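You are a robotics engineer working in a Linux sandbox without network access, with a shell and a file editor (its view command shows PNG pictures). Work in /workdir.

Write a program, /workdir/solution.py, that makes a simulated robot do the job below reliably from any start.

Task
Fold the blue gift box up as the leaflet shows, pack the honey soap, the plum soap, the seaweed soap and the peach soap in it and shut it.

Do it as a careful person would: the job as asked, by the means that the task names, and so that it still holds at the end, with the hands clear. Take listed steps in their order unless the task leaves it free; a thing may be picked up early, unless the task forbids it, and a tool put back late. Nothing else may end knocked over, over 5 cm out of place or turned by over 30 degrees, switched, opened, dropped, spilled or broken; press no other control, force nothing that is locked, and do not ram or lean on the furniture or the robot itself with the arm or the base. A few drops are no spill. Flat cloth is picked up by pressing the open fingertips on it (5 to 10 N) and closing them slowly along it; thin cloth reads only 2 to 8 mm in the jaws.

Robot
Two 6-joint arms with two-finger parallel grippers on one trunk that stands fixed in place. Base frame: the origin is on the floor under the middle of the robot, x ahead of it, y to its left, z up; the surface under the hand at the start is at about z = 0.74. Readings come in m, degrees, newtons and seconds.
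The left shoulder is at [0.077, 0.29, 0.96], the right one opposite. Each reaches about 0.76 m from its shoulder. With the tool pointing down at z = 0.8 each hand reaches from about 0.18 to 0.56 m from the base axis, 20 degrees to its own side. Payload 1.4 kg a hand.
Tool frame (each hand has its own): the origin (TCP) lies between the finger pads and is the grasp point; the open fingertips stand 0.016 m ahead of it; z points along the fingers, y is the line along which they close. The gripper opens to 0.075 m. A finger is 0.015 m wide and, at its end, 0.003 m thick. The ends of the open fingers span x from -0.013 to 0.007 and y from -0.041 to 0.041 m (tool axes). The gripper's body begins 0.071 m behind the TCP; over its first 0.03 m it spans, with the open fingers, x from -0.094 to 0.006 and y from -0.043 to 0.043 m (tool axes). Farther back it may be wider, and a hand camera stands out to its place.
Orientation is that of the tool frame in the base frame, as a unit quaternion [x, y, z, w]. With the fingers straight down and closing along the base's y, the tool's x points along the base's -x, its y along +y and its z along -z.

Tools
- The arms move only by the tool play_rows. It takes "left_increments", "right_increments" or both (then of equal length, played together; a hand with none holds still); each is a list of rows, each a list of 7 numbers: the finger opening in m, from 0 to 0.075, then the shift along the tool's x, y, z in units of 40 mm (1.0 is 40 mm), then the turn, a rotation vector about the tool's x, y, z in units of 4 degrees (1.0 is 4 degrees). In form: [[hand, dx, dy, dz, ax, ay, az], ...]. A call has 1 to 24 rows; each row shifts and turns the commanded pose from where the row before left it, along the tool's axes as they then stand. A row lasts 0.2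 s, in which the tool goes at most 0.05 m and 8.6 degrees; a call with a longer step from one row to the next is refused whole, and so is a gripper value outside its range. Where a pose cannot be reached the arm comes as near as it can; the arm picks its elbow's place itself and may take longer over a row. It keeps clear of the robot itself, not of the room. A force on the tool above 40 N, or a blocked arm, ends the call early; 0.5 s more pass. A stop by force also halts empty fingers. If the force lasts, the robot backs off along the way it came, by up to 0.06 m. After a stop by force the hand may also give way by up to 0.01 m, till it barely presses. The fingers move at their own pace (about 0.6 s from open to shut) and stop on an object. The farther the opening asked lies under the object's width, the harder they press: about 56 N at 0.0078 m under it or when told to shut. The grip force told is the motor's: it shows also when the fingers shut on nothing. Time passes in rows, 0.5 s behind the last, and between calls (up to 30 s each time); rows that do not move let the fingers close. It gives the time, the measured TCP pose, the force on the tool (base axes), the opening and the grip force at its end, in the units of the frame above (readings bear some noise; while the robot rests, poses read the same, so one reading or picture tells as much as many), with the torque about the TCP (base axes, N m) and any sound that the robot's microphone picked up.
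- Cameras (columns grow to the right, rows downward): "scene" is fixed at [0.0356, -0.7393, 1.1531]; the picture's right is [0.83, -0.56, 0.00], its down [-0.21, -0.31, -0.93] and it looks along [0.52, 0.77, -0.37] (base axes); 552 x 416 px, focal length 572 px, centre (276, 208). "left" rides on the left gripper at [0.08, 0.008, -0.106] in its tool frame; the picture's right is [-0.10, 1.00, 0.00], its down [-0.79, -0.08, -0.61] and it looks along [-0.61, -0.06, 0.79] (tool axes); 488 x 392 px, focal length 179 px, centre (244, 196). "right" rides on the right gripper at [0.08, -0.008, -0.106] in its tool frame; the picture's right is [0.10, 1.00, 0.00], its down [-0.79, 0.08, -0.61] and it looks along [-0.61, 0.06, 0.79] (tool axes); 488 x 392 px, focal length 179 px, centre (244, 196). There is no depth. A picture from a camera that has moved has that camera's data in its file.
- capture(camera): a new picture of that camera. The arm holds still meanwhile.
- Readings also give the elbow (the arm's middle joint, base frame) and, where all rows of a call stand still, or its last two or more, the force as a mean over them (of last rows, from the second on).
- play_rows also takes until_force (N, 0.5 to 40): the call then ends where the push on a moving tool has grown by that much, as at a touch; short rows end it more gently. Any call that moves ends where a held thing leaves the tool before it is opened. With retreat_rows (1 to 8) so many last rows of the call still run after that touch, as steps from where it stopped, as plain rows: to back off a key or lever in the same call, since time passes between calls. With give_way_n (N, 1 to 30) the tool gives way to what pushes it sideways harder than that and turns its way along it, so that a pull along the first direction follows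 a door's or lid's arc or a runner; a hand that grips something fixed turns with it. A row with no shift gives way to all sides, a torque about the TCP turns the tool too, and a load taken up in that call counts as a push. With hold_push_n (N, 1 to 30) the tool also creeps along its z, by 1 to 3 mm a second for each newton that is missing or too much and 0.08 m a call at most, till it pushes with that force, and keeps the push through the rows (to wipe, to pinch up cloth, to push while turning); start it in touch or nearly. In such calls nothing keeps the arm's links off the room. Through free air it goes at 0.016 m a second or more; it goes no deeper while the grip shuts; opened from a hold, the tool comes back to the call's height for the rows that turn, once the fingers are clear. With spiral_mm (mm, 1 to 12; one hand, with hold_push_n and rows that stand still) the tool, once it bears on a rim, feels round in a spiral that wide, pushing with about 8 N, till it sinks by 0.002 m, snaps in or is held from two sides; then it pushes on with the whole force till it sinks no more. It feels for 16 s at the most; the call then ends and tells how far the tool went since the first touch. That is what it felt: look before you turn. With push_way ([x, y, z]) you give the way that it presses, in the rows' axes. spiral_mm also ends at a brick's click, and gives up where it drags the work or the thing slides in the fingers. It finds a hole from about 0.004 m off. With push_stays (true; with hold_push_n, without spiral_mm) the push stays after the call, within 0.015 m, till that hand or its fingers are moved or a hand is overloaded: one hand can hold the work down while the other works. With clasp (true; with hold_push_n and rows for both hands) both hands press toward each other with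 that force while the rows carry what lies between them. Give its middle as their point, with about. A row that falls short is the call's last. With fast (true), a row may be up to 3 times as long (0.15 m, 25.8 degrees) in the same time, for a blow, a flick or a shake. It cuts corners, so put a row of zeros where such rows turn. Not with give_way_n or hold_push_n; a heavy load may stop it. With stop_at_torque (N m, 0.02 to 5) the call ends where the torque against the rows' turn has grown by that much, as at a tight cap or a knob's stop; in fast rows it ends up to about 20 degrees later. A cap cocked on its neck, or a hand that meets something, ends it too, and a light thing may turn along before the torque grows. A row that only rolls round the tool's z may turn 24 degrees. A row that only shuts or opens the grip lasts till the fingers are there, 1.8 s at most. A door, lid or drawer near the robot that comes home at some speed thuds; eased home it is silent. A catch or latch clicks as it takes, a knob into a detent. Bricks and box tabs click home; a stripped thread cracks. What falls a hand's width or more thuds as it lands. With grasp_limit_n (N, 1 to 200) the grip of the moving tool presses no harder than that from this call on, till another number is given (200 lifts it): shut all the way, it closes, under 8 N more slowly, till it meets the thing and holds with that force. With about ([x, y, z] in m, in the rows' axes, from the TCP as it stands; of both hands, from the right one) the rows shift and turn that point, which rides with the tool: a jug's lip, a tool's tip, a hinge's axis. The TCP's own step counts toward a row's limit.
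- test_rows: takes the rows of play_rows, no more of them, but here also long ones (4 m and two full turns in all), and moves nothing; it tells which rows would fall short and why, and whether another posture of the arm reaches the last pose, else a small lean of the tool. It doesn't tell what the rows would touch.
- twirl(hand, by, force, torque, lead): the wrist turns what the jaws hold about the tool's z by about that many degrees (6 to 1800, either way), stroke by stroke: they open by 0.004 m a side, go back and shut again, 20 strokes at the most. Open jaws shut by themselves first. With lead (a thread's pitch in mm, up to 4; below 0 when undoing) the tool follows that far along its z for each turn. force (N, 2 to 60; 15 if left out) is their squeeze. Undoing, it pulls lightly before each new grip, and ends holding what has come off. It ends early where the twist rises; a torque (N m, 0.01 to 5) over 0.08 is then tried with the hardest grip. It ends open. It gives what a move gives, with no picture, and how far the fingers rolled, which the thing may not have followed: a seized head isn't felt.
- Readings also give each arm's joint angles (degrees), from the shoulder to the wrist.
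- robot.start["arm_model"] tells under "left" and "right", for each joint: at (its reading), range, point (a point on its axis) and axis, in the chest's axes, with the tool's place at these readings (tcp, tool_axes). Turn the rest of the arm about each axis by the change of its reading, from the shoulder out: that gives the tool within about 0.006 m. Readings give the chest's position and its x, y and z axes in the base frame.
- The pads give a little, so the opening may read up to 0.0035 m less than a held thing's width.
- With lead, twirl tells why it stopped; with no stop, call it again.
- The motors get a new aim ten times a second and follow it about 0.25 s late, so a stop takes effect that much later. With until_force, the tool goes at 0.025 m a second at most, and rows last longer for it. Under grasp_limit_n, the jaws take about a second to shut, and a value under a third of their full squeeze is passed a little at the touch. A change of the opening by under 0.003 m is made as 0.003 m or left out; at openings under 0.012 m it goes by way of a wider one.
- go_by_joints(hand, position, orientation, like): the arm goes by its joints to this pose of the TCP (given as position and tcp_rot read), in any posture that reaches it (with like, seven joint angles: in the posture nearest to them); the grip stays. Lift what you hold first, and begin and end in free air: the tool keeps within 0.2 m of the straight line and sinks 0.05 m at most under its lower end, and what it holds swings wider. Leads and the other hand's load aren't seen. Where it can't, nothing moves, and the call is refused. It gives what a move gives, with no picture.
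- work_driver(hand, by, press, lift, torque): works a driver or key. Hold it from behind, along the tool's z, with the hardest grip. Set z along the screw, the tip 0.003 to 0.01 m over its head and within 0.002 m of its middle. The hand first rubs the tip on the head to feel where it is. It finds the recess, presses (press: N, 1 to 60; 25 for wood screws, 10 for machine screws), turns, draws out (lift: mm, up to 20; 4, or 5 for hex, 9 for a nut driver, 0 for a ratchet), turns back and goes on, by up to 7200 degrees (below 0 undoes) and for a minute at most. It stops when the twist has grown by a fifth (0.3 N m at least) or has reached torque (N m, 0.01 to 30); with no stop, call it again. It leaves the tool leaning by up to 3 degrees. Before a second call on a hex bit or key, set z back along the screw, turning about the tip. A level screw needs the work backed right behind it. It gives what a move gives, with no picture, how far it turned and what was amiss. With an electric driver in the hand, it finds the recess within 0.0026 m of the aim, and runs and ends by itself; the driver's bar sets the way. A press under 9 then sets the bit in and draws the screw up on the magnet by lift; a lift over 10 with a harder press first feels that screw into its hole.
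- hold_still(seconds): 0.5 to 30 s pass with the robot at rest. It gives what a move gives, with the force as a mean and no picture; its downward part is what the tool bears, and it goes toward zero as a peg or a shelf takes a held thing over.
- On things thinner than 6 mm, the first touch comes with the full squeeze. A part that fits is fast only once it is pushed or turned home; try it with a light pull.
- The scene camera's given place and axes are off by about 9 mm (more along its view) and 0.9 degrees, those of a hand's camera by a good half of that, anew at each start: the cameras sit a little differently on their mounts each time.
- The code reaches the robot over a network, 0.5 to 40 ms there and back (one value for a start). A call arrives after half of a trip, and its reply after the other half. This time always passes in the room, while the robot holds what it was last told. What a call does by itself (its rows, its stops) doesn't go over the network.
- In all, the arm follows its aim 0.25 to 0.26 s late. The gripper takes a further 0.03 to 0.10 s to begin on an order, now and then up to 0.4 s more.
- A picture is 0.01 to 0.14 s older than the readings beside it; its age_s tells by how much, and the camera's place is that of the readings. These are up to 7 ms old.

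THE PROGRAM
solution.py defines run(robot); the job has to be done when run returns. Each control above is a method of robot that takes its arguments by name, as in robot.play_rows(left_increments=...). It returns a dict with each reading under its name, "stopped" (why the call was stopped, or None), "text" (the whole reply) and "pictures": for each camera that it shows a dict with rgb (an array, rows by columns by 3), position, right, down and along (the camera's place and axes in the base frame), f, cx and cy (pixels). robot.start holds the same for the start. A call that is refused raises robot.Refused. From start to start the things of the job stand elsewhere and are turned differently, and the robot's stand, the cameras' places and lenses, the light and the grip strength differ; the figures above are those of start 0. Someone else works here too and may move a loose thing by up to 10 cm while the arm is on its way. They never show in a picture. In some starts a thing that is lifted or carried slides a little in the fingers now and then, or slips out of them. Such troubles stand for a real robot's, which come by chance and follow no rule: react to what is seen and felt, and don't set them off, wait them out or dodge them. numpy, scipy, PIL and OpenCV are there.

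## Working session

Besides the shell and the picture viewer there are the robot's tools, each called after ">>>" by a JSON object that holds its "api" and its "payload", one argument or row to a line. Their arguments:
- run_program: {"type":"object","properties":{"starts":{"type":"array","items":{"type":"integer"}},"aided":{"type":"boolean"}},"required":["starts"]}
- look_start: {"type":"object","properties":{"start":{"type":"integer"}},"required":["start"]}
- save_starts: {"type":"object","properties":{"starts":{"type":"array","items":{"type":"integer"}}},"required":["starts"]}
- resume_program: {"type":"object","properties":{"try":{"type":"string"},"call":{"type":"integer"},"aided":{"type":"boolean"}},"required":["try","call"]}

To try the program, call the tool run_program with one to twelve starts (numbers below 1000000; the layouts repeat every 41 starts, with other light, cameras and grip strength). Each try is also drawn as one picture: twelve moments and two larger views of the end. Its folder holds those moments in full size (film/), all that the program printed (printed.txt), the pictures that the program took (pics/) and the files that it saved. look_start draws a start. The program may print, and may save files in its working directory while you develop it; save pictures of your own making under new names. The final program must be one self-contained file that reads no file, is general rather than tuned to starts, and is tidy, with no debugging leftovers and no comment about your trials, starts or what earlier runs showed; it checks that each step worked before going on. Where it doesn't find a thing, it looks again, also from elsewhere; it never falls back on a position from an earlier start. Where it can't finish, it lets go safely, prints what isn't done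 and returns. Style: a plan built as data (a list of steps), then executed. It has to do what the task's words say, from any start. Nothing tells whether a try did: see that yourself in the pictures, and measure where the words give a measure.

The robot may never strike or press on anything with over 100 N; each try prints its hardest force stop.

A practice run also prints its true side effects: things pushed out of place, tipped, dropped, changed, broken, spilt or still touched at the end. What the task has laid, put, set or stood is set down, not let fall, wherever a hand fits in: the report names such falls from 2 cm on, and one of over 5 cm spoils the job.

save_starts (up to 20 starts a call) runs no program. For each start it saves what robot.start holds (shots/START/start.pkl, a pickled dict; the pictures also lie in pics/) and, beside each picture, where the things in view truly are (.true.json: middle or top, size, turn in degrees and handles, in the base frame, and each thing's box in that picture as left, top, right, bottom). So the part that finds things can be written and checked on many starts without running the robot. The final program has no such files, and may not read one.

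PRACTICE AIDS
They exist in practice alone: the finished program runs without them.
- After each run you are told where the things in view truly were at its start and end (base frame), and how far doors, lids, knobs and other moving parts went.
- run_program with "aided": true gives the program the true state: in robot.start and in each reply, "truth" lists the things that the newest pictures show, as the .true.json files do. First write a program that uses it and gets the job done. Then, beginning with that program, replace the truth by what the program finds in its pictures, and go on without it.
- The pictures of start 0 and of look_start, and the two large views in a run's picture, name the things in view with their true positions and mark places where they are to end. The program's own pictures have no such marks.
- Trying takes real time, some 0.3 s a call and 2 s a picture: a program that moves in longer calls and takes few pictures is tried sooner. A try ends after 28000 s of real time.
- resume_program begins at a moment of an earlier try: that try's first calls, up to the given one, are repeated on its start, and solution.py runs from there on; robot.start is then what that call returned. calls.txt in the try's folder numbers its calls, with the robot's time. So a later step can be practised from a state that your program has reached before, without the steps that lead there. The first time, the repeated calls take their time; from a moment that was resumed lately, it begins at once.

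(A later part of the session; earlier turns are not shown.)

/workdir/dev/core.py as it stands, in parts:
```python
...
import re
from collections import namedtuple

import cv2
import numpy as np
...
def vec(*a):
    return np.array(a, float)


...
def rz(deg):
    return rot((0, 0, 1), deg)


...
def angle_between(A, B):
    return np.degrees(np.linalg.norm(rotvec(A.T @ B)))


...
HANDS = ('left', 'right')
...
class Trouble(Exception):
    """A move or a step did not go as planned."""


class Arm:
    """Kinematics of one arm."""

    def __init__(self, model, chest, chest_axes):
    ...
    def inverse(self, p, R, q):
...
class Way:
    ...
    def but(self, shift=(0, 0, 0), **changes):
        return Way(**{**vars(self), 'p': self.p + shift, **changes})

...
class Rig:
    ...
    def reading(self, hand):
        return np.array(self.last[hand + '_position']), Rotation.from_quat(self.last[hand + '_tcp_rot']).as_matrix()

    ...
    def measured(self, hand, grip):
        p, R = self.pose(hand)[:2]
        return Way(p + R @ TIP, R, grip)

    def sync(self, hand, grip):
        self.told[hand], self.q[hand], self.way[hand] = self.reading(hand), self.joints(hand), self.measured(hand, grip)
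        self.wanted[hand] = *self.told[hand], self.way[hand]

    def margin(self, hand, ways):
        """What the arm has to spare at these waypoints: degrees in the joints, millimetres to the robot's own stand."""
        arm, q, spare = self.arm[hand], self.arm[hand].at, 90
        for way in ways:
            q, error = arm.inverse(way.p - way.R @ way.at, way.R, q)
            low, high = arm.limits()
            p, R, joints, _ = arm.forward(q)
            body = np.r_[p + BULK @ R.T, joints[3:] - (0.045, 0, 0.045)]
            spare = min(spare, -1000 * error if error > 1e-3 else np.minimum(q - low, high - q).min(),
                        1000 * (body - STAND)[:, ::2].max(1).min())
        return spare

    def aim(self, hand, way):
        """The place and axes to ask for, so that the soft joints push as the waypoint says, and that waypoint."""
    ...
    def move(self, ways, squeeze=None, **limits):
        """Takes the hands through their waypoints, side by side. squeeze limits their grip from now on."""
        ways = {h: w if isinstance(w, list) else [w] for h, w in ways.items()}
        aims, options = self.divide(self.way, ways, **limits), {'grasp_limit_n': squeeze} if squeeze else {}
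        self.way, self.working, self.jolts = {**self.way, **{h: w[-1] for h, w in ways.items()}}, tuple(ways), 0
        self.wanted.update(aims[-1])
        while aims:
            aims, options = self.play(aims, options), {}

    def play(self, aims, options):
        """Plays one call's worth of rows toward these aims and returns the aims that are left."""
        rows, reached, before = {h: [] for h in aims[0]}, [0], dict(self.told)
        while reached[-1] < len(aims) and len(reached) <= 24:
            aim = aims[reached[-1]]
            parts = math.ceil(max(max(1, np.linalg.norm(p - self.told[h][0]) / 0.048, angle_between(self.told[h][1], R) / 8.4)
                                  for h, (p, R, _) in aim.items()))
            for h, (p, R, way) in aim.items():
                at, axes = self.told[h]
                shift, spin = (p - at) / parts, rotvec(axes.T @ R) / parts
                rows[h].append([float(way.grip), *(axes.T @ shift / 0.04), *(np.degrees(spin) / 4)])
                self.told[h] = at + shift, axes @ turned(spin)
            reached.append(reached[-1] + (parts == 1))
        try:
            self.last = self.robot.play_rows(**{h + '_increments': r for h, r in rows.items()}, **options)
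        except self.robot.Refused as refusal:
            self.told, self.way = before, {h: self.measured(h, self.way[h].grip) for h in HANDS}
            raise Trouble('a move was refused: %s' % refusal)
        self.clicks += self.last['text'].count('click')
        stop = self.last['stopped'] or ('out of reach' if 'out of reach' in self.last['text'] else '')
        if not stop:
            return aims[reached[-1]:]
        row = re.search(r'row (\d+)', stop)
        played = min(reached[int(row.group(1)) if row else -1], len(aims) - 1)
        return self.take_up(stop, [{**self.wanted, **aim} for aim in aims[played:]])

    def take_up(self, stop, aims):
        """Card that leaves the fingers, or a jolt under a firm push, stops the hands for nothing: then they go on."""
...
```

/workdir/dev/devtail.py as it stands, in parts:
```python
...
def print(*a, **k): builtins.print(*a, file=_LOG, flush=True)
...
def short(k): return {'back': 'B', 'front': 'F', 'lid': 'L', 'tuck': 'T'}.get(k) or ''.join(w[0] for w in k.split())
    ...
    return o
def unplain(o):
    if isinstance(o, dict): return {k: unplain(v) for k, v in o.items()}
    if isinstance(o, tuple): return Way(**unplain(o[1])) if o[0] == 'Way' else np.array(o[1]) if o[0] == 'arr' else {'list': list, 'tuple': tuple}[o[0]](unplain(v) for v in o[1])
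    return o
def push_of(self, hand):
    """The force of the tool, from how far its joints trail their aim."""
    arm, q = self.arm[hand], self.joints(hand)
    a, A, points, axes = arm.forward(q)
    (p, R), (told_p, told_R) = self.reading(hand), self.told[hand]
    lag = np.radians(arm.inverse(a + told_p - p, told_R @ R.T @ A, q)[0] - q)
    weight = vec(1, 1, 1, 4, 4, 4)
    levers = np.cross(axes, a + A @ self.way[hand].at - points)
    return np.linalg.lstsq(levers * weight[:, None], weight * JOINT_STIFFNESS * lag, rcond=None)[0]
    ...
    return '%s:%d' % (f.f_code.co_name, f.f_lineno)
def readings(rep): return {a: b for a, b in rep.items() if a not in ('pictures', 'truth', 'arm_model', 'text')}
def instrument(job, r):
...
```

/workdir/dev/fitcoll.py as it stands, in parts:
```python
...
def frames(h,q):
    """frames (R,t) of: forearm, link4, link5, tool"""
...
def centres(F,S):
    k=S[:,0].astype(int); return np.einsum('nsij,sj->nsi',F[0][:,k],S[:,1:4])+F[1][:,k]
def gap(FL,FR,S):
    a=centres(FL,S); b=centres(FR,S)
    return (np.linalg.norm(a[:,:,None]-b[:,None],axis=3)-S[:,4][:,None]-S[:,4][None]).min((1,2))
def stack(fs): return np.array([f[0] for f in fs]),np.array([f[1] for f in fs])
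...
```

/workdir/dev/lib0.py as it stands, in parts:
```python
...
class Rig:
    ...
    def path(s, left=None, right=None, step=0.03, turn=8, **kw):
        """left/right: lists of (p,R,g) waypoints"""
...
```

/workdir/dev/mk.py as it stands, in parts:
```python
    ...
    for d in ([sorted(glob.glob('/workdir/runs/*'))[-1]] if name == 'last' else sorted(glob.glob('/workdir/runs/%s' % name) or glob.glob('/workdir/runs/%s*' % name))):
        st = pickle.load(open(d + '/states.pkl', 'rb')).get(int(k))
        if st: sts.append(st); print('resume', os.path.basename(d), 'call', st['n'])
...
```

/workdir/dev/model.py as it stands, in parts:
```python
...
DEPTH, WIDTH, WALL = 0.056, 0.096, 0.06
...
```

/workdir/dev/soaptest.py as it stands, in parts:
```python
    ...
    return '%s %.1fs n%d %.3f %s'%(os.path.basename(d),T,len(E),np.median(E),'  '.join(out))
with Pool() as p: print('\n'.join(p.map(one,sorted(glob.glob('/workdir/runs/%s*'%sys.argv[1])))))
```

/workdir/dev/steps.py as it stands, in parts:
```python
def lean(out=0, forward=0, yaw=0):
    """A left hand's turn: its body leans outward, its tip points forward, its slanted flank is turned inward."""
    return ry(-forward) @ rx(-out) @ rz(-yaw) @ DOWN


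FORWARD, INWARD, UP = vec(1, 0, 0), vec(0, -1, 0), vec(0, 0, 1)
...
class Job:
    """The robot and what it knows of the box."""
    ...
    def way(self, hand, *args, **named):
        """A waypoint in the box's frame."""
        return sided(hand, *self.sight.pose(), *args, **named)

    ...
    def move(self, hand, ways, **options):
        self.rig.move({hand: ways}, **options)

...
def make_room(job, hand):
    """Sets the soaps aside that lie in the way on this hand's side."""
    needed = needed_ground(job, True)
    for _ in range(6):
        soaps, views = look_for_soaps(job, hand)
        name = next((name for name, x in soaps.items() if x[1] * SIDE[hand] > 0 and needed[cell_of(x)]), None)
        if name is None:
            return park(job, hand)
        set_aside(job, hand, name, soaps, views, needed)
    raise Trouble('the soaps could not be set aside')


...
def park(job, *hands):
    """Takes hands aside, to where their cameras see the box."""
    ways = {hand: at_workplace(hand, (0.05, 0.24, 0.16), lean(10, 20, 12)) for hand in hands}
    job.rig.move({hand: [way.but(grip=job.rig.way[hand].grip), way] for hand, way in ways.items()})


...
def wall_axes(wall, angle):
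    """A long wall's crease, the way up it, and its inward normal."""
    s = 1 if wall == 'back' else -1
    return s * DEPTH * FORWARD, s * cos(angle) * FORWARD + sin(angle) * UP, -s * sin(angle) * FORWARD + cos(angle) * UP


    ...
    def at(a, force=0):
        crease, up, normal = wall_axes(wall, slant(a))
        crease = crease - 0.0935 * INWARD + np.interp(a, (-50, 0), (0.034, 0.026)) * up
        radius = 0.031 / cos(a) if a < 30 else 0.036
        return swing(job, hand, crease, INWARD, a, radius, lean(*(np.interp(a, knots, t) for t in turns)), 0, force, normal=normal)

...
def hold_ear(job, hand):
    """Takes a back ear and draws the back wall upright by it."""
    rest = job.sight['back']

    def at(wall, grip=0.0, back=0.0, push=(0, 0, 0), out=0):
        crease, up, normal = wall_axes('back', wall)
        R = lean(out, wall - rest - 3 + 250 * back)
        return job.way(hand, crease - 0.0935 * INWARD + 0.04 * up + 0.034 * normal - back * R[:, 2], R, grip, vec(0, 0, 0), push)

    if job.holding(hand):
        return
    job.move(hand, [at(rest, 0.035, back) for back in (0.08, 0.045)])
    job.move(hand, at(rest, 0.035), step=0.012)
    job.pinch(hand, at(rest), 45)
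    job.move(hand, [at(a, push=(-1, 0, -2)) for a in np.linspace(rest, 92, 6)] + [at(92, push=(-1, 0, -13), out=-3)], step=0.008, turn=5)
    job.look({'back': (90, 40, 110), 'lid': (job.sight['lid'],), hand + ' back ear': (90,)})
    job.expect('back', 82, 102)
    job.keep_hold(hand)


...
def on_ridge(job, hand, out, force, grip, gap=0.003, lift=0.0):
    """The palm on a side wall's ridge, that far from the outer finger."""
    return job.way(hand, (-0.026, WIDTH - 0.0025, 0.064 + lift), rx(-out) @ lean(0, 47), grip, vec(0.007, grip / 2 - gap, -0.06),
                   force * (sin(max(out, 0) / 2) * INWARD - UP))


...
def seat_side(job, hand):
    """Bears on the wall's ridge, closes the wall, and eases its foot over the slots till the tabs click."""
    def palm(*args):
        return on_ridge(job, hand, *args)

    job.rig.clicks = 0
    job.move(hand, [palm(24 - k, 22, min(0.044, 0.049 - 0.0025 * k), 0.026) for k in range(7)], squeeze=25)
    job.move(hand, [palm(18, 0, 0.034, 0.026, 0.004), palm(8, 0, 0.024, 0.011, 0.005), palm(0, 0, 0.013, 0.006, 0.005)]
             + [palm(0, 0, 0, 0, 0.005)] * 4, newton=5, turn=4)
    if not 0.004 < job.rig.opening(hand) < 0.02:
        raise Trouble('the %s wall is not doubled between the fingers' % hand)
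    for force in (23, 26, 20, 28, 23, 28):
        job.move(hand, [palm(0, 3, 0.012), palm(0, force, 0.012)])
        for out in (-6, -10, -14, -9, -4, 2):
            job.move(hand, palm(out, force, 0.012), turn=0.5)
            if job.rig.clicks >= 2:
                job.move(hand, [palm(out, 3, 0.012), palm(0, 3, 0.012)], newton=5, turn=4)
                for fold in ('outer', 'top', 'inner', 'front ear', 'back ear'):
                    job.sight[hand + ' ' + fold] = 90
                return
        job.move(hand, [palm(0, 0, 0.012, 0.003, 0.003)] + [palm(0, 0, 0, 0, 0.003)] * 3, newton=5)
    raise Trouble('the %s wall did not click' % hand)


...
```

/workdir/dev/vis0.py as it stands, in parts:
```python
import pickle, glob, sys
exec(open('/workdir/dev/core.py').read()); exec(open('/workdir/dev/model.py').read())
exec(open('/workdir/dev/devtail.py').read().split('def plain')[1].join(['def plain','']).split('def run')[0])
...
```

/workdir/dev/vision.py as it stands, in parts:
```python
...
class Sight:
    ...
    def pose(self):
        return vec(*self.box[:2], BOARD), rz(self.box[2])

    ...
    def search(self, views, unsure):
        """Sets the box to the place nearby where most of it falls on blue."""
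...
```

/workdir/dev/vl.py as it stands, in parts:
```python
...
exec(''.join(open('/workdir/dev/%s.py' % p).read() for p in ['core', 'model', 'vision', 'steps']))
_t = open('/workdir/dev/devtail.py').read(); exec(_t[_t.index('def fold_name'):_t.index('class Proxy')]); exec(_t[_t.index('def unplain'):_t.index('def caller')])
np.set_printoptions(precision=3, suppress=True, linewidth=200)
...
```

```bash
cd /workdir && for d in runs/09[3-9]*; do [ -f $d/log.txt ] && awk -v d=$(basename $d) '/^STEP/{k=$2} /^  L#/{if(k==10||k==11||k==14||k==18||k==19||k==22||k==27||k==31||k==36){a[k]=$4" "$5" "$6}} END{if(a[22]) print d, "11:"a[11],"14:"a[14],"18:"a[18],"19:"a[19],"22:"a[22],"27:"a[27],"31:"a[31]}' $d/log.txt; done; for s in 22 24; do dev/L 099_start$s 24 24 | head -12 | cut -c1-220; done
```

```text
093_start1 11:(387 1 1.1) 14:(385 0 2.1) 18:(386 -1 1.5) 19:(382 -0 3.1) 22:(381 5 4.4) 27:(385 0 4.5) 31:(396 0 1.1)
093_start10 11:(386 1 1.8) 14:(385 -0 2.1) 18:(384 -1 1.5) 19:(382 1 2.1) 22:(381 3 2.0) 27:(383 -2 2.1) 31:(391 -0 -3.7)
093_start12 11:(388 4 2.2) 14:(389 5 3.4) 18:(388 4 2.6) 19:(386 4 4.2) 22:(387 9 4.8) 27:(389 5 5.5) 31:(396 15 2.6)
093_start2 11:(386 -1 1.0) 14:(387 1 1.8) 18:(387 -0 1.0) 19:(384 2 1.6) 22:(384 3 2.9) 27:(389 -1 3.1) 31:(396 -1 -0.2)
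093_start21 11:(384 2 -0.0) 14:(382 2 0.1) 18:(382 1 -1.5) 19:(379 4 -1.2) 22:(381 5 0.3) 27:(385 -1 0.3) 31:(394 2 -4.4)
093_start26 11:(386 -2 2.0) 14:(387 -1 2.6) 18:(390 -2 0.9) 19:(388 -3 1.2) 22:(386 2 -0.7) 27:(392 -6 0.8) 31:(395 -7 -4.6)
093_start4 11:(390 -4 0.7) 14:(384 -1 2.2) 18:(379 -2 2.5) 19:(376 1 4.0) 22:(374 3 3.3) 27:(378 -1 3.1) 31:
093_start5 11:(387 1 -1.9) 14:(385 1 -1.3) 18:(387 -5 -4.0) 19:(386 -3 -3.6) 22:(381 -1 -5.2) 27:(383 -9 -5.9) 31:(395 -10 -9.6)
093_start8 11:(386 -4 0.1) 14:(378 -0 1.1) 18:(376 -1 0.4) 19:(374 0 1.3) 22:(365 2 -1.2) 27:(366 -1 -2.0) 31:(377 -13 -3.6)
093_start9 11:(388 2 0.4) 14:(387 0 0.7) 18:(389 0 0.3) 19:(385 1 2.0) 22:(387 3 2.6) 27:(390 -6 3.3) 31:(398 4 -1.3)
097_start11 11:(384 -4 1.6) 14:(381 -4 1.9) 18:(381 -3 0.8) 19:(376 -1 2.4) 22:(377 1 3.8) 27:(383 -9 4.2) 31:(390 -3 0.1)
097_start13 11:(387 -3 -0.4) 14:(384 -1 -0.3) 18:(379 -2 -0.5) 19:(376 -0 0.2) 22:(376 1 0.5) 27:(380 -3 0.1) 31:(386 -5 -3.9)
097_start14 11:(392 -6 2.3) 14:(389 -3 3.9) 18:(387 -4 3.8) 19:(382 -1 5.5) 22:(378 4 3.6) 27:(384 -3 3.8) 31:(390 -10 2.9)
097_start15 11:(388 -3 0.8) 14:(385 -3 1.6) 18:(387 -2 0.6) 19:(384 -1 1.8) 22:(384 3 1.6) 27:(387 -1 0.9) 31:(394 -1 -2.0)
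097_start16 11:(387 -2 -0.3) 14:(387 1 1.1) 18:(386 -2 1.3) 19:(383 3 3.0) 22:(382 11 1.9) 27:(385 3 2.1) 31:(387 8 -2.4)
097_start17 11:(388 0 -0.4) 14:(385 1 -0.6) 18:(386 -2 -1.9) 19:(385 -4 -1.9) 22:(385 5 -1.9) 27:(388 -1 -2.1) 31:(392 -1 -7.0)
097_start18 11:(387 1 0.9) 14:(387 2 1.3) 18:(388 2 0.8) 19:(387 4 0.7) 22:(387 9 0.8) 27:(393 -1 1.3) 31:(403 -4 -2.6)
097_start3 11:(386 0 -0.7) 14:(387 1 -0.3) 18:(388 0 -1.8) 19:(386 1 -1.5) 22:(387 7 -1.9) 27:(389 -2 -0.7) 31:(395 -3 -4.9)
097_start6 11:(386 2 -0.5) 14:(386 1 0.5) 18:(387 1 0.1) 19:(385 2 1.0) 22:(386 6 2.0) 27:(389 -1 2.3) 31:(396 7 -1.0)
097_start7 11:(390 3 -0.1) 14:(389 3 0.5) 18:(389 1 -0.8) 19:(388 2 -0.2) 22:(390 9 -1.3) 27:(390 5 -1.1) 31:(394 6 -4.2)
099_start19 11:(388 2 0.1) 14:(384 3 1.2) 18:(384 1 -0.2) 19:(381 3 1.0) 22:(371 11 -4.0) 27:(379 -2 -4.4) 31:(383 -7 -8.5)
099_start20 11:(387 -1 -0.5) 14:(382 -0 -0.9) 18:(384 -3 -3.8) 19:(379 -1 -1.1) 22:(372 3 -4.0) 27:(376 -8 -6.4) 31:(387 -7 -9.8)
099_start22 11:(390 -2 0.0) 14:(388 1 3.4) 18:(387 -1 2.1) 19:(384 1 3.0) 22:(368 15 -6.4) 27: 31:
099_start24 11:(386 -0 -0.9) 14:(384 -2 0.0) 18:(384 -3 -0.7) 19:(382 -1 0.1) 22:(378 7 -3.3) 27: 31:
== 099_start22
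STEP 24 seat_side right #374
  m#375 seat_side:1384 r [-26 -94  64] e[-7  0 -3] F[  2   3 -24] g33.1/0.1 
  m#376 seat_side:1385 r [-26 -94  69] e[-3 -1 -2] F[1 0 0] g5.6/25.1 
  m#377 seat_side:1390 r [-26 -94  64] e[-6 -4 -3] F[  1  -1 -23] g11.7/0.9 
  m#378 seat_side:1392 r [-26 -94  64] e[-6 -1 -4] F[  1  -2 -22] g13.1/9.3 
  m#379 seat_side:1392 r [-26 -94  64] e[-6  0 -4] F[  1  -2 -22] g13.1/9.3 
  m#380 seat_side:1392 r [-26 -94  64] e[-6  3 -5] F[  1  -2 -21] g14.7/19.0 
   NOTE 381 heard: click, click
  m#381 seat_side:1392 r [-26 -94  64] e[-6  0 -5] F[  0  -1 -20] g12.3/4.7 
   NOTE 382 right hand out of reach, approached as far as the arm can: row 3 (row 3: the arm would meet the other arm; short by 0.006 m and 1.0 degrees)
   NOTE 382 stopped in row 3 (right hand): the held thing left the tool; the commanded pose is now the measured one
== 099_start24
STEP 24 seat_side right #425
  m#426 seat_side:1384 r [-26 -94  64] e[-8 -1 -4] F[  3   3 -24] g32.6/0.1 
  m#427 seat_side:1385 r [-26 -94  69] e[-3 -1 -3] F[ 1 -1  1] g5.8/23.7 
  m#428 seat_side:1390 r [-26 -94  64] e[-8 -4 -5] F[  1  -1 -23] g11.8/0.7 
  m#429 seat_side:1392 r [-26 -94  64] e[-7 -1 -4] F[  1  -1 -22] g13.1/8.7 
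  m#430 seat_side:1392 r [-26 -94  64] e[-7  0 -4] F[  1  -2 -22] g12.5/5.4 
   NOTE 431 heard: click, click
  m#431 seat_side:1392 r [-26 -94  64] e[-6  2 -5] F[  1  -2 -21] g14.1/14.4 
   NOTE 432 right hand out of reach, approached as far as the arm can: row 2 (row 2: the arm would meet the other arm; short by 0.01 m and 2.0 degrees)
  m#432 seat_side:1394 r [ 26 -99  10] e[0 0 0] F[0 0 0] g14.1/15.0 
FAILED Trouble('a move ended early: out of reach') [('seat_side', 1394), ('move', 754)]
```

```bash
cd /workdir; cat dev/fitcoll.py | head -60; grep -h "NOTE 382\|NOTE 383" runs/099_start22/log.txt; grep -h "NOTE 432" runs/099_start24/log.txt; ls runs/099_start24 | grep -v '^v'; sed -n 430,433p runs/099_start24/calls.txt | cut -c1-600
```

```text
import pickle,re,sys
sys.path.insert(0,'dev')
from kin import *
def frames(h,q):
    """frames (R,t) of: forearm, link4, link5, tool"""
    m=M[h]; R=np.eye(3); t=V(0,0,0.96); out=[]
    et=np.array(m['axis'][1]); ez=V(0,0,1); er=np.cross(et,ez)
    for i,a in zip(IDX,q):
        A=np.array(m['axis'][i]); A=A/np.linalg.norm(A); P=np.array(m['point'][i])
        r=rod(A,np.radians(a-m['at'][i])); t=t+R@(P-r@P); R=R@r
        if i==3:
            d=np.array(m['point'][4])-P; d/=np.linalg.norm(d); out.append((R@np.c_[d,et,np.cross(d,et)],R@m['point'][4]+t))
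        if i==4: out.append((R@np.c_[er,et,ez],R@P+t))
        if i==5: out.append((R@np.c_[er,et,ez],R@(np.array(m['point'][6])+V(0,0,.0356))+t))
    out.append((R@np.array(m['tool_axes']).T,R@m['tcp']+t))
    return np.array([o[0] for o in out]),np.array([o[1] for o in out])
S0=[(0,-.22,0,0.01,.04),(0,-.17,0,0.01,.035),(0,-.11,0,0,.035),(0,-.06,0,0,.03),(0,-.03,0,0,.03),(1,0,0,0,.04),(1,.05,0,-.02,.03),(1,.075,0,-.07,.04),(1,.05,0,-.07,.04),(2,0,0,0,.04),(2,0,0,-.03,.037),
 (3,-.044,0,-.105,.037),(3,-.075,.03,-.08,.02),(3,-.01,.03,-.08,.02),(3,-.044,.045,-.085,.02),(3,-.02,0,-.04,.025),(3,-.002,0,0,.014),(3,.082,0,-.108,.024),(3,.035,0,-.11,.012)]
def expand(S):
    S=np.array(S); m=S[abs(np.array(S0)[:,2])>0].copy(); m[:,2]*=-1; return np.r_[S,m]
def centres(F,S):
    k=S[:,0].astype(int); return np.einsum('nsij,sj->nsi',F[0][:,k],S[:,1:4])+F[1][:,k]
def gap(FL,FR,S):
    a=centres(FL,S); b=centres(FR,S)
    return (np.linalg.norm(a[:,:,None]-b[:,None],axis=3)-S[:,4][:,None]-S[:,4][None]).min((1,2))
def stack(fs): return np.array([f[0] for f in fs]),np.array([f[1] for f in fs])
if __name__=='__main__':
    o=pickle.load(open('dev/coll.pkl','rb')); L_=[];R_=[];kind=[];body=[]
    for i,(L,P,t) in enumerate(o):
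        m=re.findall(r'(left|right) hand would fall short.*?\(row (\d+): (.*?); short by ([\d.]+)',t)
        if any(x[0]=='left' for x in m): continue
        fl=frames('left',ik('left',*L)[0])
        if not m: p=P[-1][0]; k=0
        else:
            n=int(m[0][1]); 
            if n<=3: continue
            d=P[0][0]-P[-1][0]; p=P[n-2][0]+d/np.linalg.norm(d)*min(.015,float(m[0][3])); k=1 if 'other' in m[0][2] else 2 if 'body' in m[0][2] else 3
        q,e,_=ik('right',p,P[0][1])
        if e>1e-3 or k==3: continue
        if k==2: body.append((p,P[0][1],q)); continue
        L_.append(fl);R_.append(frames('right',q));kind.append(k)
    FL=stack(L_);FR=stack(R_);kind=np.array(kind); s0=np.array(S0,float)
    free=np.ones_like(s0,bool); free[:,0]=0; free[s0[:,2]==0,2]=0
    def mk(x): s=s0.copy(); s[free]=x; return s
    def res(x):
        d=gap(FL,FR,expand(mk(x))); return np.r_[np.where(kind==1,d,np.minimum(d,0)),(x-s0[free])*np.where(s0[:,:1]==3,3.0,0.8).repeat(5,1)[free]]
    r=least_squares(res,s0[free],max_nfev=40)
    d=gap(FL,FR,expand(mk(r.x))); print(len(d),np.percentile(d[kind==1],[1,5,25,50,75,95,99]),np.sort(d[kind==0])[:5]); print(mk(r.x))
    S=expand(mk(r.x)); np.save('dev/spheres.npy',S)
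    FB=stack([frames('right',b[2]) for b in body]); C=centres(FB,S)
    def bd(x):
        pole=np.hypot(C[...,0]-x[0],C[...,1])-x[1]-S[:,4]
        plate=np.linalg.norm(np.maximum(np.stack([C[...,0]-x[2],C[...,2]-x[3],x[4]-C[...,2]],-1),0),axis=-1)-S[:,4]
        return np.minimum(pole.min(1),plate.min(1))
    for x0 in ([0,.03,.13,.85,.8],[0,.03,.15,.86,.75],[0.05,.03,.12,.86,.8]):
        r=least_squares(bd,x0,loss='soft_l1',f_scale=.004); print(len(body),r.x,np.percentile(bd(r.x),[1,5,25,50,75,95,99]))
    print(np.array([np.r_[b[0],b[2]] for b,d in zip(body,bd(r.x)) if d>.02])[:12])
   NOTE 382 right hand out of reach, approached as far as the arm can: row 3 (row 3: the arm would meet the other arm; short by 0.006 m and 1.0 degrees)
   NOTE 382 stopped in row 3 (right hand): the held thing left the tool; the commanded pose is now the measured one
   NOTE 383 left hand out of reach, approached as far as the arm can: row 1 (row 1: the arm would meet the other arm; short by 0.005 m and 1.0 degrees)
   NOTE 432 right hand out of reach, approached as far as the arm can: row 2 (row 2: the arm would meet the other arm; short by 0.01 m and 2.0 degrees)
calls.txt
film
film.png
log.txt
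looks.pkl
pics
printed.txt
solution.py
states.pkl
430 689.2 s play_rows
431 691.3 s play_rows
432 692.3 s play_rows
433 692.3 s capture
```

```bash
cd /workdir && cat dev/dry.py | head -100
```

```text
"""dry.py [first step] [last step] : follows the waypoints ideally and reports tight spots"""
import sys, pickle; sys.path.insert(0, '/workdir/dev')
import numpy as np
from fitcoll import frames, gap, stack, centres
SP = np.load('/workdir/dev/spheres.npy'); SP[SP[:, 0] == 3, 4] += .006
kw = dict(x.split('=') for x in sys.argv[1:] if '=' in x); a = [int(x) for x in sys.argv[1:] if '=' not in x]
exec(''.join(open('/workdir/dev/%s.py' % p).read() for p in ['core', 'model', 'vision', 'steps']))
import cv2
def cloud(g, h):
    P = []; N = []
    for s in (1, -1):
        for d in np.linspace(0.022, .087, 8):
            for x in np.linspace(.007, -.003 - 1.045 * d, 6):
                for y in (g / 2, g / 2 + .003 + .27 * d * (1 - .5 * (.007 - x) / .1)): P.append((x, s * y, .016 - d)); N.append('finger')
    for x in np.linspace(-.094, .006, 6):
        for y in np.linspace(-.047, .047, 7):
            for z in (-.071, -.1): P.append((x, y, z)); N.append('palm')
    for x in (-.014, .014):
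        for y in (-.014, .014):
            for z in (-.014, .014): P.append((.085 + x, y + .008 * SIDE[h], -.11 + z)); N.append('cam')
    for x in np.linspace(0, .08, 6): P.append((x, 0, -.105)); N.append('rod')
    return np.array(P), N
def panel_dist(P, folds):
    out = {}
    for n, (R, t) in panel_frames(folds).items():
        L = (P - t) @ R; poly = (np.array(PANELS[n][3]) * 1000).astype(np.float32)
        d = np.array([max(0, -cv2.pointPolygonTest(poly, (float(x * 1000), float(y * 1000)), True)) for x, y in L[:, :2]]) / 1000
        out[n] = np.hypot(d, L[:, 2] - .001)
    return out
LOW = []
class Dry(Rig):
    def move(s, ways, **k):
        ways = {h: w if isinstance(w, list) else [w] for h, w in ways.items()}; bad = {}
        def note(key, v, lim):
            if v < lim: bad[key] = min(bad.get(key, 999), round(v))
        for k in range(max(map(len, ways.values()))):
            ends = {h: w[min(k, len(w) - 1)] for h, w in ways.items()}
            for f in (.25, .5, .75, 1):
                now = {h: s.way[h].toward(ends[h], f) if h in ends else s.way[h] for h in HANDS}; F = {}
                for h, w in now.items():
                    q, e = s.arm[h].inverse(w.p - w.R @ w.at, w.R, s.q[h])
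                    if e > 1e-3: q, e = min([(q, e), s.arm[h].inverse(w.p - w.R @ w.at, w.R, s.joints(h))], key=lambda r: r[1])
                    s.q[h] = q if e < 1e-3 else s.joints(h); F[h] = stack([frames(h, q)])
                    if h not in ends: continue
                    r = s.arm[h].range; m = np.minimum(q - r[:, 0], r[:, 1] - q)
                    note(h[0] + ' IK', -e * 1000, -1); note('%s J%d' % (h[0], m.argmin() + 1), m.min(), 10)
                    P, N = cloud(w.grip, h); P = (P - w.at) @ w.R.T + w.p; C = centres(F[h], SP)[0][SP[:, 0] < 3]
                    rad = np.r_[np.zeros(len(P)), SP[SP[:, 0] < 3, 4]]; P = np.r_[P, C]; N = N + ['wrist'] * len(C)
                    if K < 30: LOW.append((((np.r_[P, [w.p]] - job.sight.pose()[0]) @ job.sight.pose()[1]) - np.outer(np.r_[rad, 0], UP)))
                    z = (P[:, 2] - rad - BOARD) * 1000; z[np.array(N) == 'finger'] += 22; note(h[0] + ' low ' + N[z.argmin()], z.min(), 25)
                    note(h[0] + ' near', (P[:, 0] - rad)[P[:, 2] < .88].min() * 1000 if (P[:, 2] < .88).any() else 999, 175)
                    for n, d in panel_dist((P - job.sight.pose()[0]) @ job.sight.pose()[1], folds()).items():
                        d = (d - rad) * 1000; i = d.argmin()
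                        if panel_frames(folds())[n][0][2, 2] < .99: note('%s %s/%s' % (h[0], N[i], n), d[i], 8)
                note('GAP', gap(F['left'], F['right'], SP)[0] * 1000, 25)
            s.way.update(ends)
        if any('IK' in k for k in bad): bad = {k: v for k, v in bad.items() if 'IK' in k or ' J' in k}
        if 'all' not in kw: bad = {k: v for k, v in bad.items() if 'finger/' not in k}
        if bad and a[0] <= K: f = sys._getframe(1); f = f.f_back if f.f_code.co_name == 'move' else f; print('   ', f.f_code.co_name, f.f_lineno - OFF, bad)
    clicks = property(lambda s: 2, lambda s, v: None)
    def torque(s, h): return np.zeros(3)
    def point(s, h): return s.way[h].p
    def push(s, h): return s.way[h].push
    def opening(s, h): return max(.005, s.way[h].grip) if h in s.way else .075
OFF = 0
class R: start = pickle.load(open('/workdir/shots/0/start.pkl', 'rb')); T = None
Rig = Dry
def folds(): return dict(zip(FOLDS, job.sight.box[3:]))
def look(s, folds=(), **k):
    for f, v in dict(folds).items(): s.sight[f] = v[0]
    return [None] * 3
Job.look = look; Job.view = lambda s, c: type('V', (), dict(ground=lambda s: np.ones((3,) + GROUND.shape[:2])))(); Job.expect = lambda *a: None
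Job.pinch = lambda s, h, w, *a: s.move(h, w.but(grip=0))
holds_soap = lambda *a: True
_stow = stow
def stow(*a): _stow(*a); return vec(*(job.sight.pose()[0] + a[-1])[:2], 0, BOARD)
_aside = set_aside
def set_aside(*a): _aside(*a); kw['sx'] = .42; print('  aside')
class SoapFinder:
    def __init__(s, v, n): s.n = n
    def lying(s, f=0): return vec(float(kw.get('sx', .45)), .36 * (1 if s.n in ('honey', 'seaweed') else -1), float(kw.get('sa', 30)), BOARD)
    def refine(s, p, x, st): return 1, 1, x
    def settle(s, x): return 1, 1, x
job = Job(R()); job.sight.box[:3] = [float(kw.get(k, d)) for k, d in (('x', .385), ('y', 0), ('yaw', 0))]; job.far = float(kw.get('far', .7)); a += [0, 99][len(a):]
for K, (name, action, *args) in enumerate([(a[0].__name__, *a) for st in PLAN for a in st.actions]):
    if K > a[1]: break
    if K == 32 and 'sq' in kw: job.sight.box[:3] = eval(kw['sq'])
    if K >= a[0] and 'q' not in kw: print(K, name)
    if action is survey:
        for p, turn in SURVEY: job.rig.move({hand: at_workplace(hand, p, lean(*turn), OPEN) for hand in HANDS})
    elif action is make_room: look_for_soaps(job, args[0]); park(job, args[0])
    else: action(job, *args)
    if K == 33 and 'else' in kw: look_for_soaps(job, 'left', ELSEWHERE); straddle_side(job, 'right'); park(job, 'right')
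```

```bash
cd /workdir && cat > dev/gaps.py <<'E'
"""gaps.py pattern: modelled gap between the arms while the right wall is seated"""
import sys, pickle, glob; sys.path.insert(0, '/workdir/dev')
import numpy as np
from fitcoll import frames, gap, stack, centres
SP = np.load('/workdir/dev/spheres.npy')
exec(''.join(open('/workdir/dev/%s.py' % p).read() for p in ['core', 'model', 'vision', 'steps']))
t=open('/workdir/dev/devtail.py').read(); exec(t[t.index('def unplain'):t.index('def push_of')])
def load(d,k):
    st=pickle.load(open(d+'/states.pkl','rb')).get(k)
    if not st: return
    st=unplain(st)
    class R: start={**st['last'],'arm_model':st['model']}
    job=Job(R()); g=job.rig; g.told,g.way,g.q=st['rig']; vars(job.sight).update(st['sight'])
    for h in HANDS: g.arm[h].errors=job.sight.errors[h][6:]
    return job
def G(job,ways,which=False):
    g=job.rig; F={}
    for h in HANDS:
        p,R,_=g.aim(h,ways.get(h,g.way[h])); F[h]=stack([frames(h,g.arm[h].inverse(p,R,g.q[h])[0])])
    if which:
        a=centres(F['left'],SP)[0]; b=centres(F['right'],SP)[0]; D=np.linalg.norm(a[:,None]-b[None],axis=2)-SP[:,4][:,None]-SP[:,4][None]
        return np.unravel_index(D.argmin(),D.shape)
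    return round(1000*gap(F['left'],F['right'],SP)[0])
if __name__=='__main__':
  print(SP.round(3).tolist())
  for d in sorted(glob.glob('/workdir/runs/'+sys.argv[1]+'*')):
    try: job=load(d,24)
    except FileNotFoundError: continue
    if not job: continue
    L=open(d+'/log.txt').read().split('STEP 24')[1].split('STEP')[0]; n=L.split('click')[0].count('m#')-3
    print(d.split('/')[-1],'click at',n,[(G(job,{'right':on_ridge(job,'right',o,23,.012)}),G(job,{'right':on_ridge(job,'right',o,3,.012)})) for o in (0,-6,-10,-14)],[int(i) for i in G(job,{'right':on_ridge(job,'right',-14,3,.012)},True)],'OUT' if 'out of reach' in L else '')
E
python dev/gaps.py '09[379]'
```

```text
[[0.0, -0.22, 0.0, 0.004, 0.054], [0.0, -0.171, 0.0, 0.012, 0.041], [0.0, -0.106, 0.0, 0.014, 0.028], [0.0, -0.054, 0.0, -0.002, 0.034], [0.0, -0.03, 0.0, -0.0, 0.03], [1.0, 0.004, 0.0, -0.009, 0.049], [1.0, 0.065, 0.0, -0.039, 0.027], [1.0, 0.07, 0.0, -0.078, 0.033], [1.0, 0.053, 0.0, -0.071, 0.03], [2.0, -0.001, 0.0, 0.003, 0.033], [2.0, 0.005, 0.0, -0.016, 0.032], [3.0, -0.043, 0.0, -0.112, 0.019], [3.0, -0.082, 0.031, -0.073, 0.01], [3.0, -0.012, 0.032, -0.08, 0.008], [3.0, -0.044, 0.041, -0.086, 0.006], [3.0, -0.02, 0.0, -0.042, 0.012], [3.0, -0.004, 0.0, 0.001, 0.008], [3.0, 0.083, 0.0, -0.11, 0.01], [3.0, 0.035, 0.0, -0.109, 0.008], [3.0, -0.082, -0.031, -0.073, 0.01], [3.0, -0.012, -0.032, -0.08, 0.008], [3.0, -0.044, -0.041, -0.086, 0.006]]
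093_start1 click at 2 [(66, 57), (54, 43), (47, 35), (40, 26)] [7, 7] 
093_start10 click at 3 [(48, 40), (35, 26), (27, 17), (20, 7)] [7, 7] 
093_start12 click at 1 [(65, 55), (53, 41), (45, 33), (38, 24)] [7, 7] 
093_start2 click at 4 [(53, 46), (40, 32), (32, 23), (24, 14)] [7, 7] 
093_start21 click at 2 [(53, 46), (41, 33), (33, 23), (25, 14)] [7, 7] 
093_start26 click at 3 [(58, 45), (46, 31), (38, 22), (30, 12)] [7, 7] 
093_start4 click at 3 [(43, 43), (29, 30), (20, 21), (12, 11)] [7, 7] 
093_start5 click at 3 [(61, 46), (48, 32), (40, 23), (32, 14)] [7, 7] 
093_start8 click at 2 [(50, 44), (37, 30), (28, 21), (20, 11)] [7, 7] 
093_start9 click at 1 [(71, 65), (59, 51), (51, 43), (43, 34)] [7, 7] 
097_start11 click at 2 [(68, 63), (55, 50), (47, 41), (39, 32)] [7, 7] 
097_start13 click at 3 [(54, 45), (41, 30), (33, 20), (25, 11)] [7, 7] 
097_start14 click at 3 [(56, 58), (43, 45), (35, 36), (26, 27)] [7, 7] 
097_start15 click at 3 [(55, 44), (42, 30), (34, 21), (26, 11)] [7, 7] 
097_start16 click at 4 [(49, 44), (36, 30), (27, 20), (19, 11)] [7, 7] 
097_start17 click at 2 [(66, 53), (54, 40), (47, 32), (40, 24)] [7, 7] 
097_start18 click at 4 [(54, 49), (41, 36), (33, 26), (25, 17)] [7, 7] 
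097_start3 click at 4 [(55, 48), (42, 34), (33, 24), (25, 15)] [7, 7] 
097_start6 click at 3 [(59, 52), (47, 39), (39, 30), (32, 21)] [7, 7] 
097_start7 click at 1 [(44, 35), (32, 21), (24, 12), (17, 3)] [7, 7] 
099_start19 click at 2 [(45, 39), (31, 25), (23, 15), (14, 6)] [7, 7] 
099_start20 click at 1 [(57, 47), (44, 34), (36, 25), (29, 16)] [7, 7] 
099_start22 click at 3 [(40, 22), (27, 7), (20, -3), (13, -12)] [7, 7] OUT
099_start24 click at 2 [(43, 35), (29, 20), (20, 11), (12, 1)] [7, 7] OUT
```

```bash
cd /workdir && cat > dev/t6.py <<'E'
import sys; sys.path.insert(0,'/workdir/dev')
from gaps import *
for d in sorted(glob.glob('/workdir/runs/09[79]*')):
    job=load(d,24)
    if not job: continue
    w=job.rig.way['left']; o,A=job.sight.pose(); c=o+A@vec(DEPTH,.0935,0); out=[]
    for yaw in (0,-8,-14):
        l=w.but(p=c+rz(yaw)@(w.p-c),R=rz(yaw)@w.R)
        out.append((G(job,{'left':l,'right':on_ridge(job,'right',-14,23,.012)}),G(job,{'left':l,'right':on_ridge(job,'right',-14,3,.012)}),round(job.rig.margin('left',[l]))))
    print(d[-7:],out)
E
python dev/t6.py
```

```text
start11 [(39, 32, 39), (62, 52, 34), (78, 67, 32)]
start13 [(25, 11, 48), (42, 27, 44), (55, 40, 42)]
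start14 [(26, 27, 37), (50, 47, 32), (67, 62, 28)]
start15 [(26, 11, 48), (45, 29, 44), (59, 42, 41)]
start16 [(19, 11, 45), (40, 29, 40), (55, 43, 37)]
start17 [(40, 24, 39), (62, 45, 35), (78, 59, 32)]
start18 [(25, 17, 40), (48, 38, 36), (65, 53, 33)]
_start3 [(25, 15, 41), (48, 36, 37), (65, 51, 35)]
_start6 [(32, 21, 40), (54, 41, 35), (70, 56, 33)]
_start7 [(17, 3, 42), (40, 24, 38), (56, 39, 35)]
start19 [(14, 6, 39), (38, 26, 34), (54, 42, 32)]
start20 [(29, 16, 37), (51, 36, 33), (66, 51, 31)]
start22 [(13, -12, 49), (29, 5, 44), (42, 18, 42)]
start24 [(12, 1, 42), (34, 21, 38), (51, 36, 35)]
```

```bash
cd /workdir && python - <<'E'
def edit(path, pairs):
    s=open(path).read()
    for a,b in pairs:
        assert s.count(a)==1,(a,s.count(a))
        s=s.replace(a,b)
    open(path,'w').write(s)
edit('dev/core.py',[
("from collections import namedtuple\n","from collections import namedtuple\nfrom contextlib import suppress\n"),
('''    """A move or a step did not go as planned."""
''','''    """A move or a step did not go as planned."""


class FellShort(Trouble):
    """A move ended where the arm would have met the robot itself."""
'''),
("""        self.wanted.update(aims[-1])
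""",""),
("""        rows, reached, before = {h: [] for h in aims[0]}, [0], dict(self.told)
        while reached[-1] < len(aims) and len(reached) <= 24:
""","""        rows, reached, before = {h: [] for h in aims[0]}, [0], []
        while reached[-1] < len(aims) and len(reached) <= 24:
            before.append((dict(self.told), dict(self.wanted)))
"""),
("""            reached.append(reached[-1] + (parts == 1))
""","""            reached.append(reached[-1] + (parts == 1))
            self.wanted.update(aim if parts == 1 else {})
"""),
("""            self.told, self.way = before, {h: self.measured(h, self.way[h].grip) for h in HANDS}
""","""            self.fall_back(*before[0])
"""),
("""        stop = self.last['stopped'] or ('out of reach' if 'out of reach' in self.last['text'] else '')
        if not stop:
            return aims[reached[-1]:]
        row = re.search(r'row (\\d+)', stop)
        played = min(reached[int(row.group(1)) if row else -1], len(aims) - 1)
        return self.take_up(stop, [{**self.wanted, **aim} for aim in aims[played:]])
""","""        if stop := self.last['stopped']:
            row = re.search(r'row (\\d+)', stop)
            played = min(reached[int(row.group(1)) if row else -1], len(aims) - 1)
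            return self.take_up(stop, [{**self.wanted, **aim} for aim in aims[played:]])
        if short := re.search(r'out of reach\\D*(\\d+)', self.last['text']):
            self.fall_back(*before[int(short.group(1)) - 1])
            raise FellShort('a move fell short')
        return aims[reached[-1]:]

    def fall_back(self, told, wanted):
        self.told, self.wanted, self.way = told, wanted, {h: way for h, (_, _, way) in wanted.items()}
"""),
])
edit('dev/steps.py',[
("""    def at(wall, grip=0.0, back=0.0, push=(0, 0, 0), out=0):
        crease, up, normal = wall_axes('back', wall)
        R = lean(out, wall - rest - 3 + 250 * back)
        return job.way(hand, crease - 0.0935 * INWARD + 0.04 * up + 0.034 * normal - back * R[:, 2], R, grip, vec(0, 0, 0), push)
""","""    def at(wall, grip=0.0, back=0.0, push=(0, 0, 0), out=0, ear=90):
        (crease, up, normal), turn = wall_axes('back', wall), rz(ear - 90)
        R = turn @ lean(out, wall - rest - 3 + 250 * back)
        return job.way(hand, crease - 0.0935 * INWARD + 0.04 * up + 0.034 * turn @ normal - back * R[:, 2], R, grip, vec(0, 0, 0), push)
"""),
("[at(92, push=(-1, 0, -13), out=-3)], step=0.008, turn=5)","[at(92, push=(-1, 0, -13), out=-3, ear=83)],\n             step=0.008, turn=5)"),
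("""            job.move(hand, palm(out, force, 0.012), turn=0.5)
""","""            with suppress(FellShort):
                job.move(hand, palm(out, force, 0.012), turn=0.5)
"""),
("job.move(hand, [palm(out, 3, 0.012), palm(0, 3, 0.012)], newton=5, turn=4)","job.move(hand, [palm(out / 2, 3, 0.012), palm(0, 3, 0.012)], newton=5, turn=4)"),
("""        park(job, hand)
    except Trouble as trouble:
        print('While going aside""","""        park(job, hand)
        job.rig.sync(hand, 0.0)
    except Trouble as trouble:
        print('While going aside"""),
])
E
grep -h "park:" runs/097*/log.txt | grep -o '[lr] \[[^]]*\] e\[[^]]*\]' | awk '{gsub(/[\[\]e]/," "); n[$1]++; x[$1]+=$5; y[$1]+=$6; z[$1]+=$7; xx[$1]+=$5*$5; yy[$1]+=$6*$6; zz[$1]+=$7*$7} END{for(h in n) print h,n[h],x[h]/n[h],y[h]/n[h],z[h]/n[h],sqrt(xx[h]/n[h]),sqrt(yy[h]/n[h]),sqrt(zz[h]/n[h])}'
```

```text
l 137 -1.23358 -1.23358 -2.65693 1.82641 2.51854 3.57403
r 172 -0.261628 1.21512 -1.61047 1.26904 2.07561 2.76712
```

```bash
cd /workdir && cat > dev/ed.py <<'E'
def edit(path, pairs):
    s=open('/workdir/dev/'+path).read()
    for a,b in pairs:
        assert s.count(a)==1,(a,s.count(a))
        s=s.replace(a,b)
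    open('/workdir/dev/'+path,'w').write(s)
E
cd dev && python - <<'E'
from ed import edit
edit('core.py',[
("""    def margin(self, hand, ways):""",'''    def regain(self, hand):
        """In free air: goes on from the reading, if it has come apart from what the hand was told."""
        (p, R), (at, axes) = self.told[hand], self.reading(hand)
        if np.linalg.norm(p - at) > 0.008 or angle_between(R, axes) > 3:
            self.sync(hand, self.way[hand].grip)

    def margin(self, hand, ways):''')])
edit('steps.py',[("        job.rig.sync(hand, 0.0)\n","        job.rig.regain(hand)\n"),
("""                job.move(hand, [palm(out / 2, 3, 0.012), palm(0, 3, 0.012)], newton=5, turn=4)
""","""                job.move(hand, [palm(out / 3, 3, 0.012), palm(0, 3, 0.012)], newton=5, turn=4)
""")])
E
cd ..; python dev/mk.py force=23
```

```text
(no output)
```

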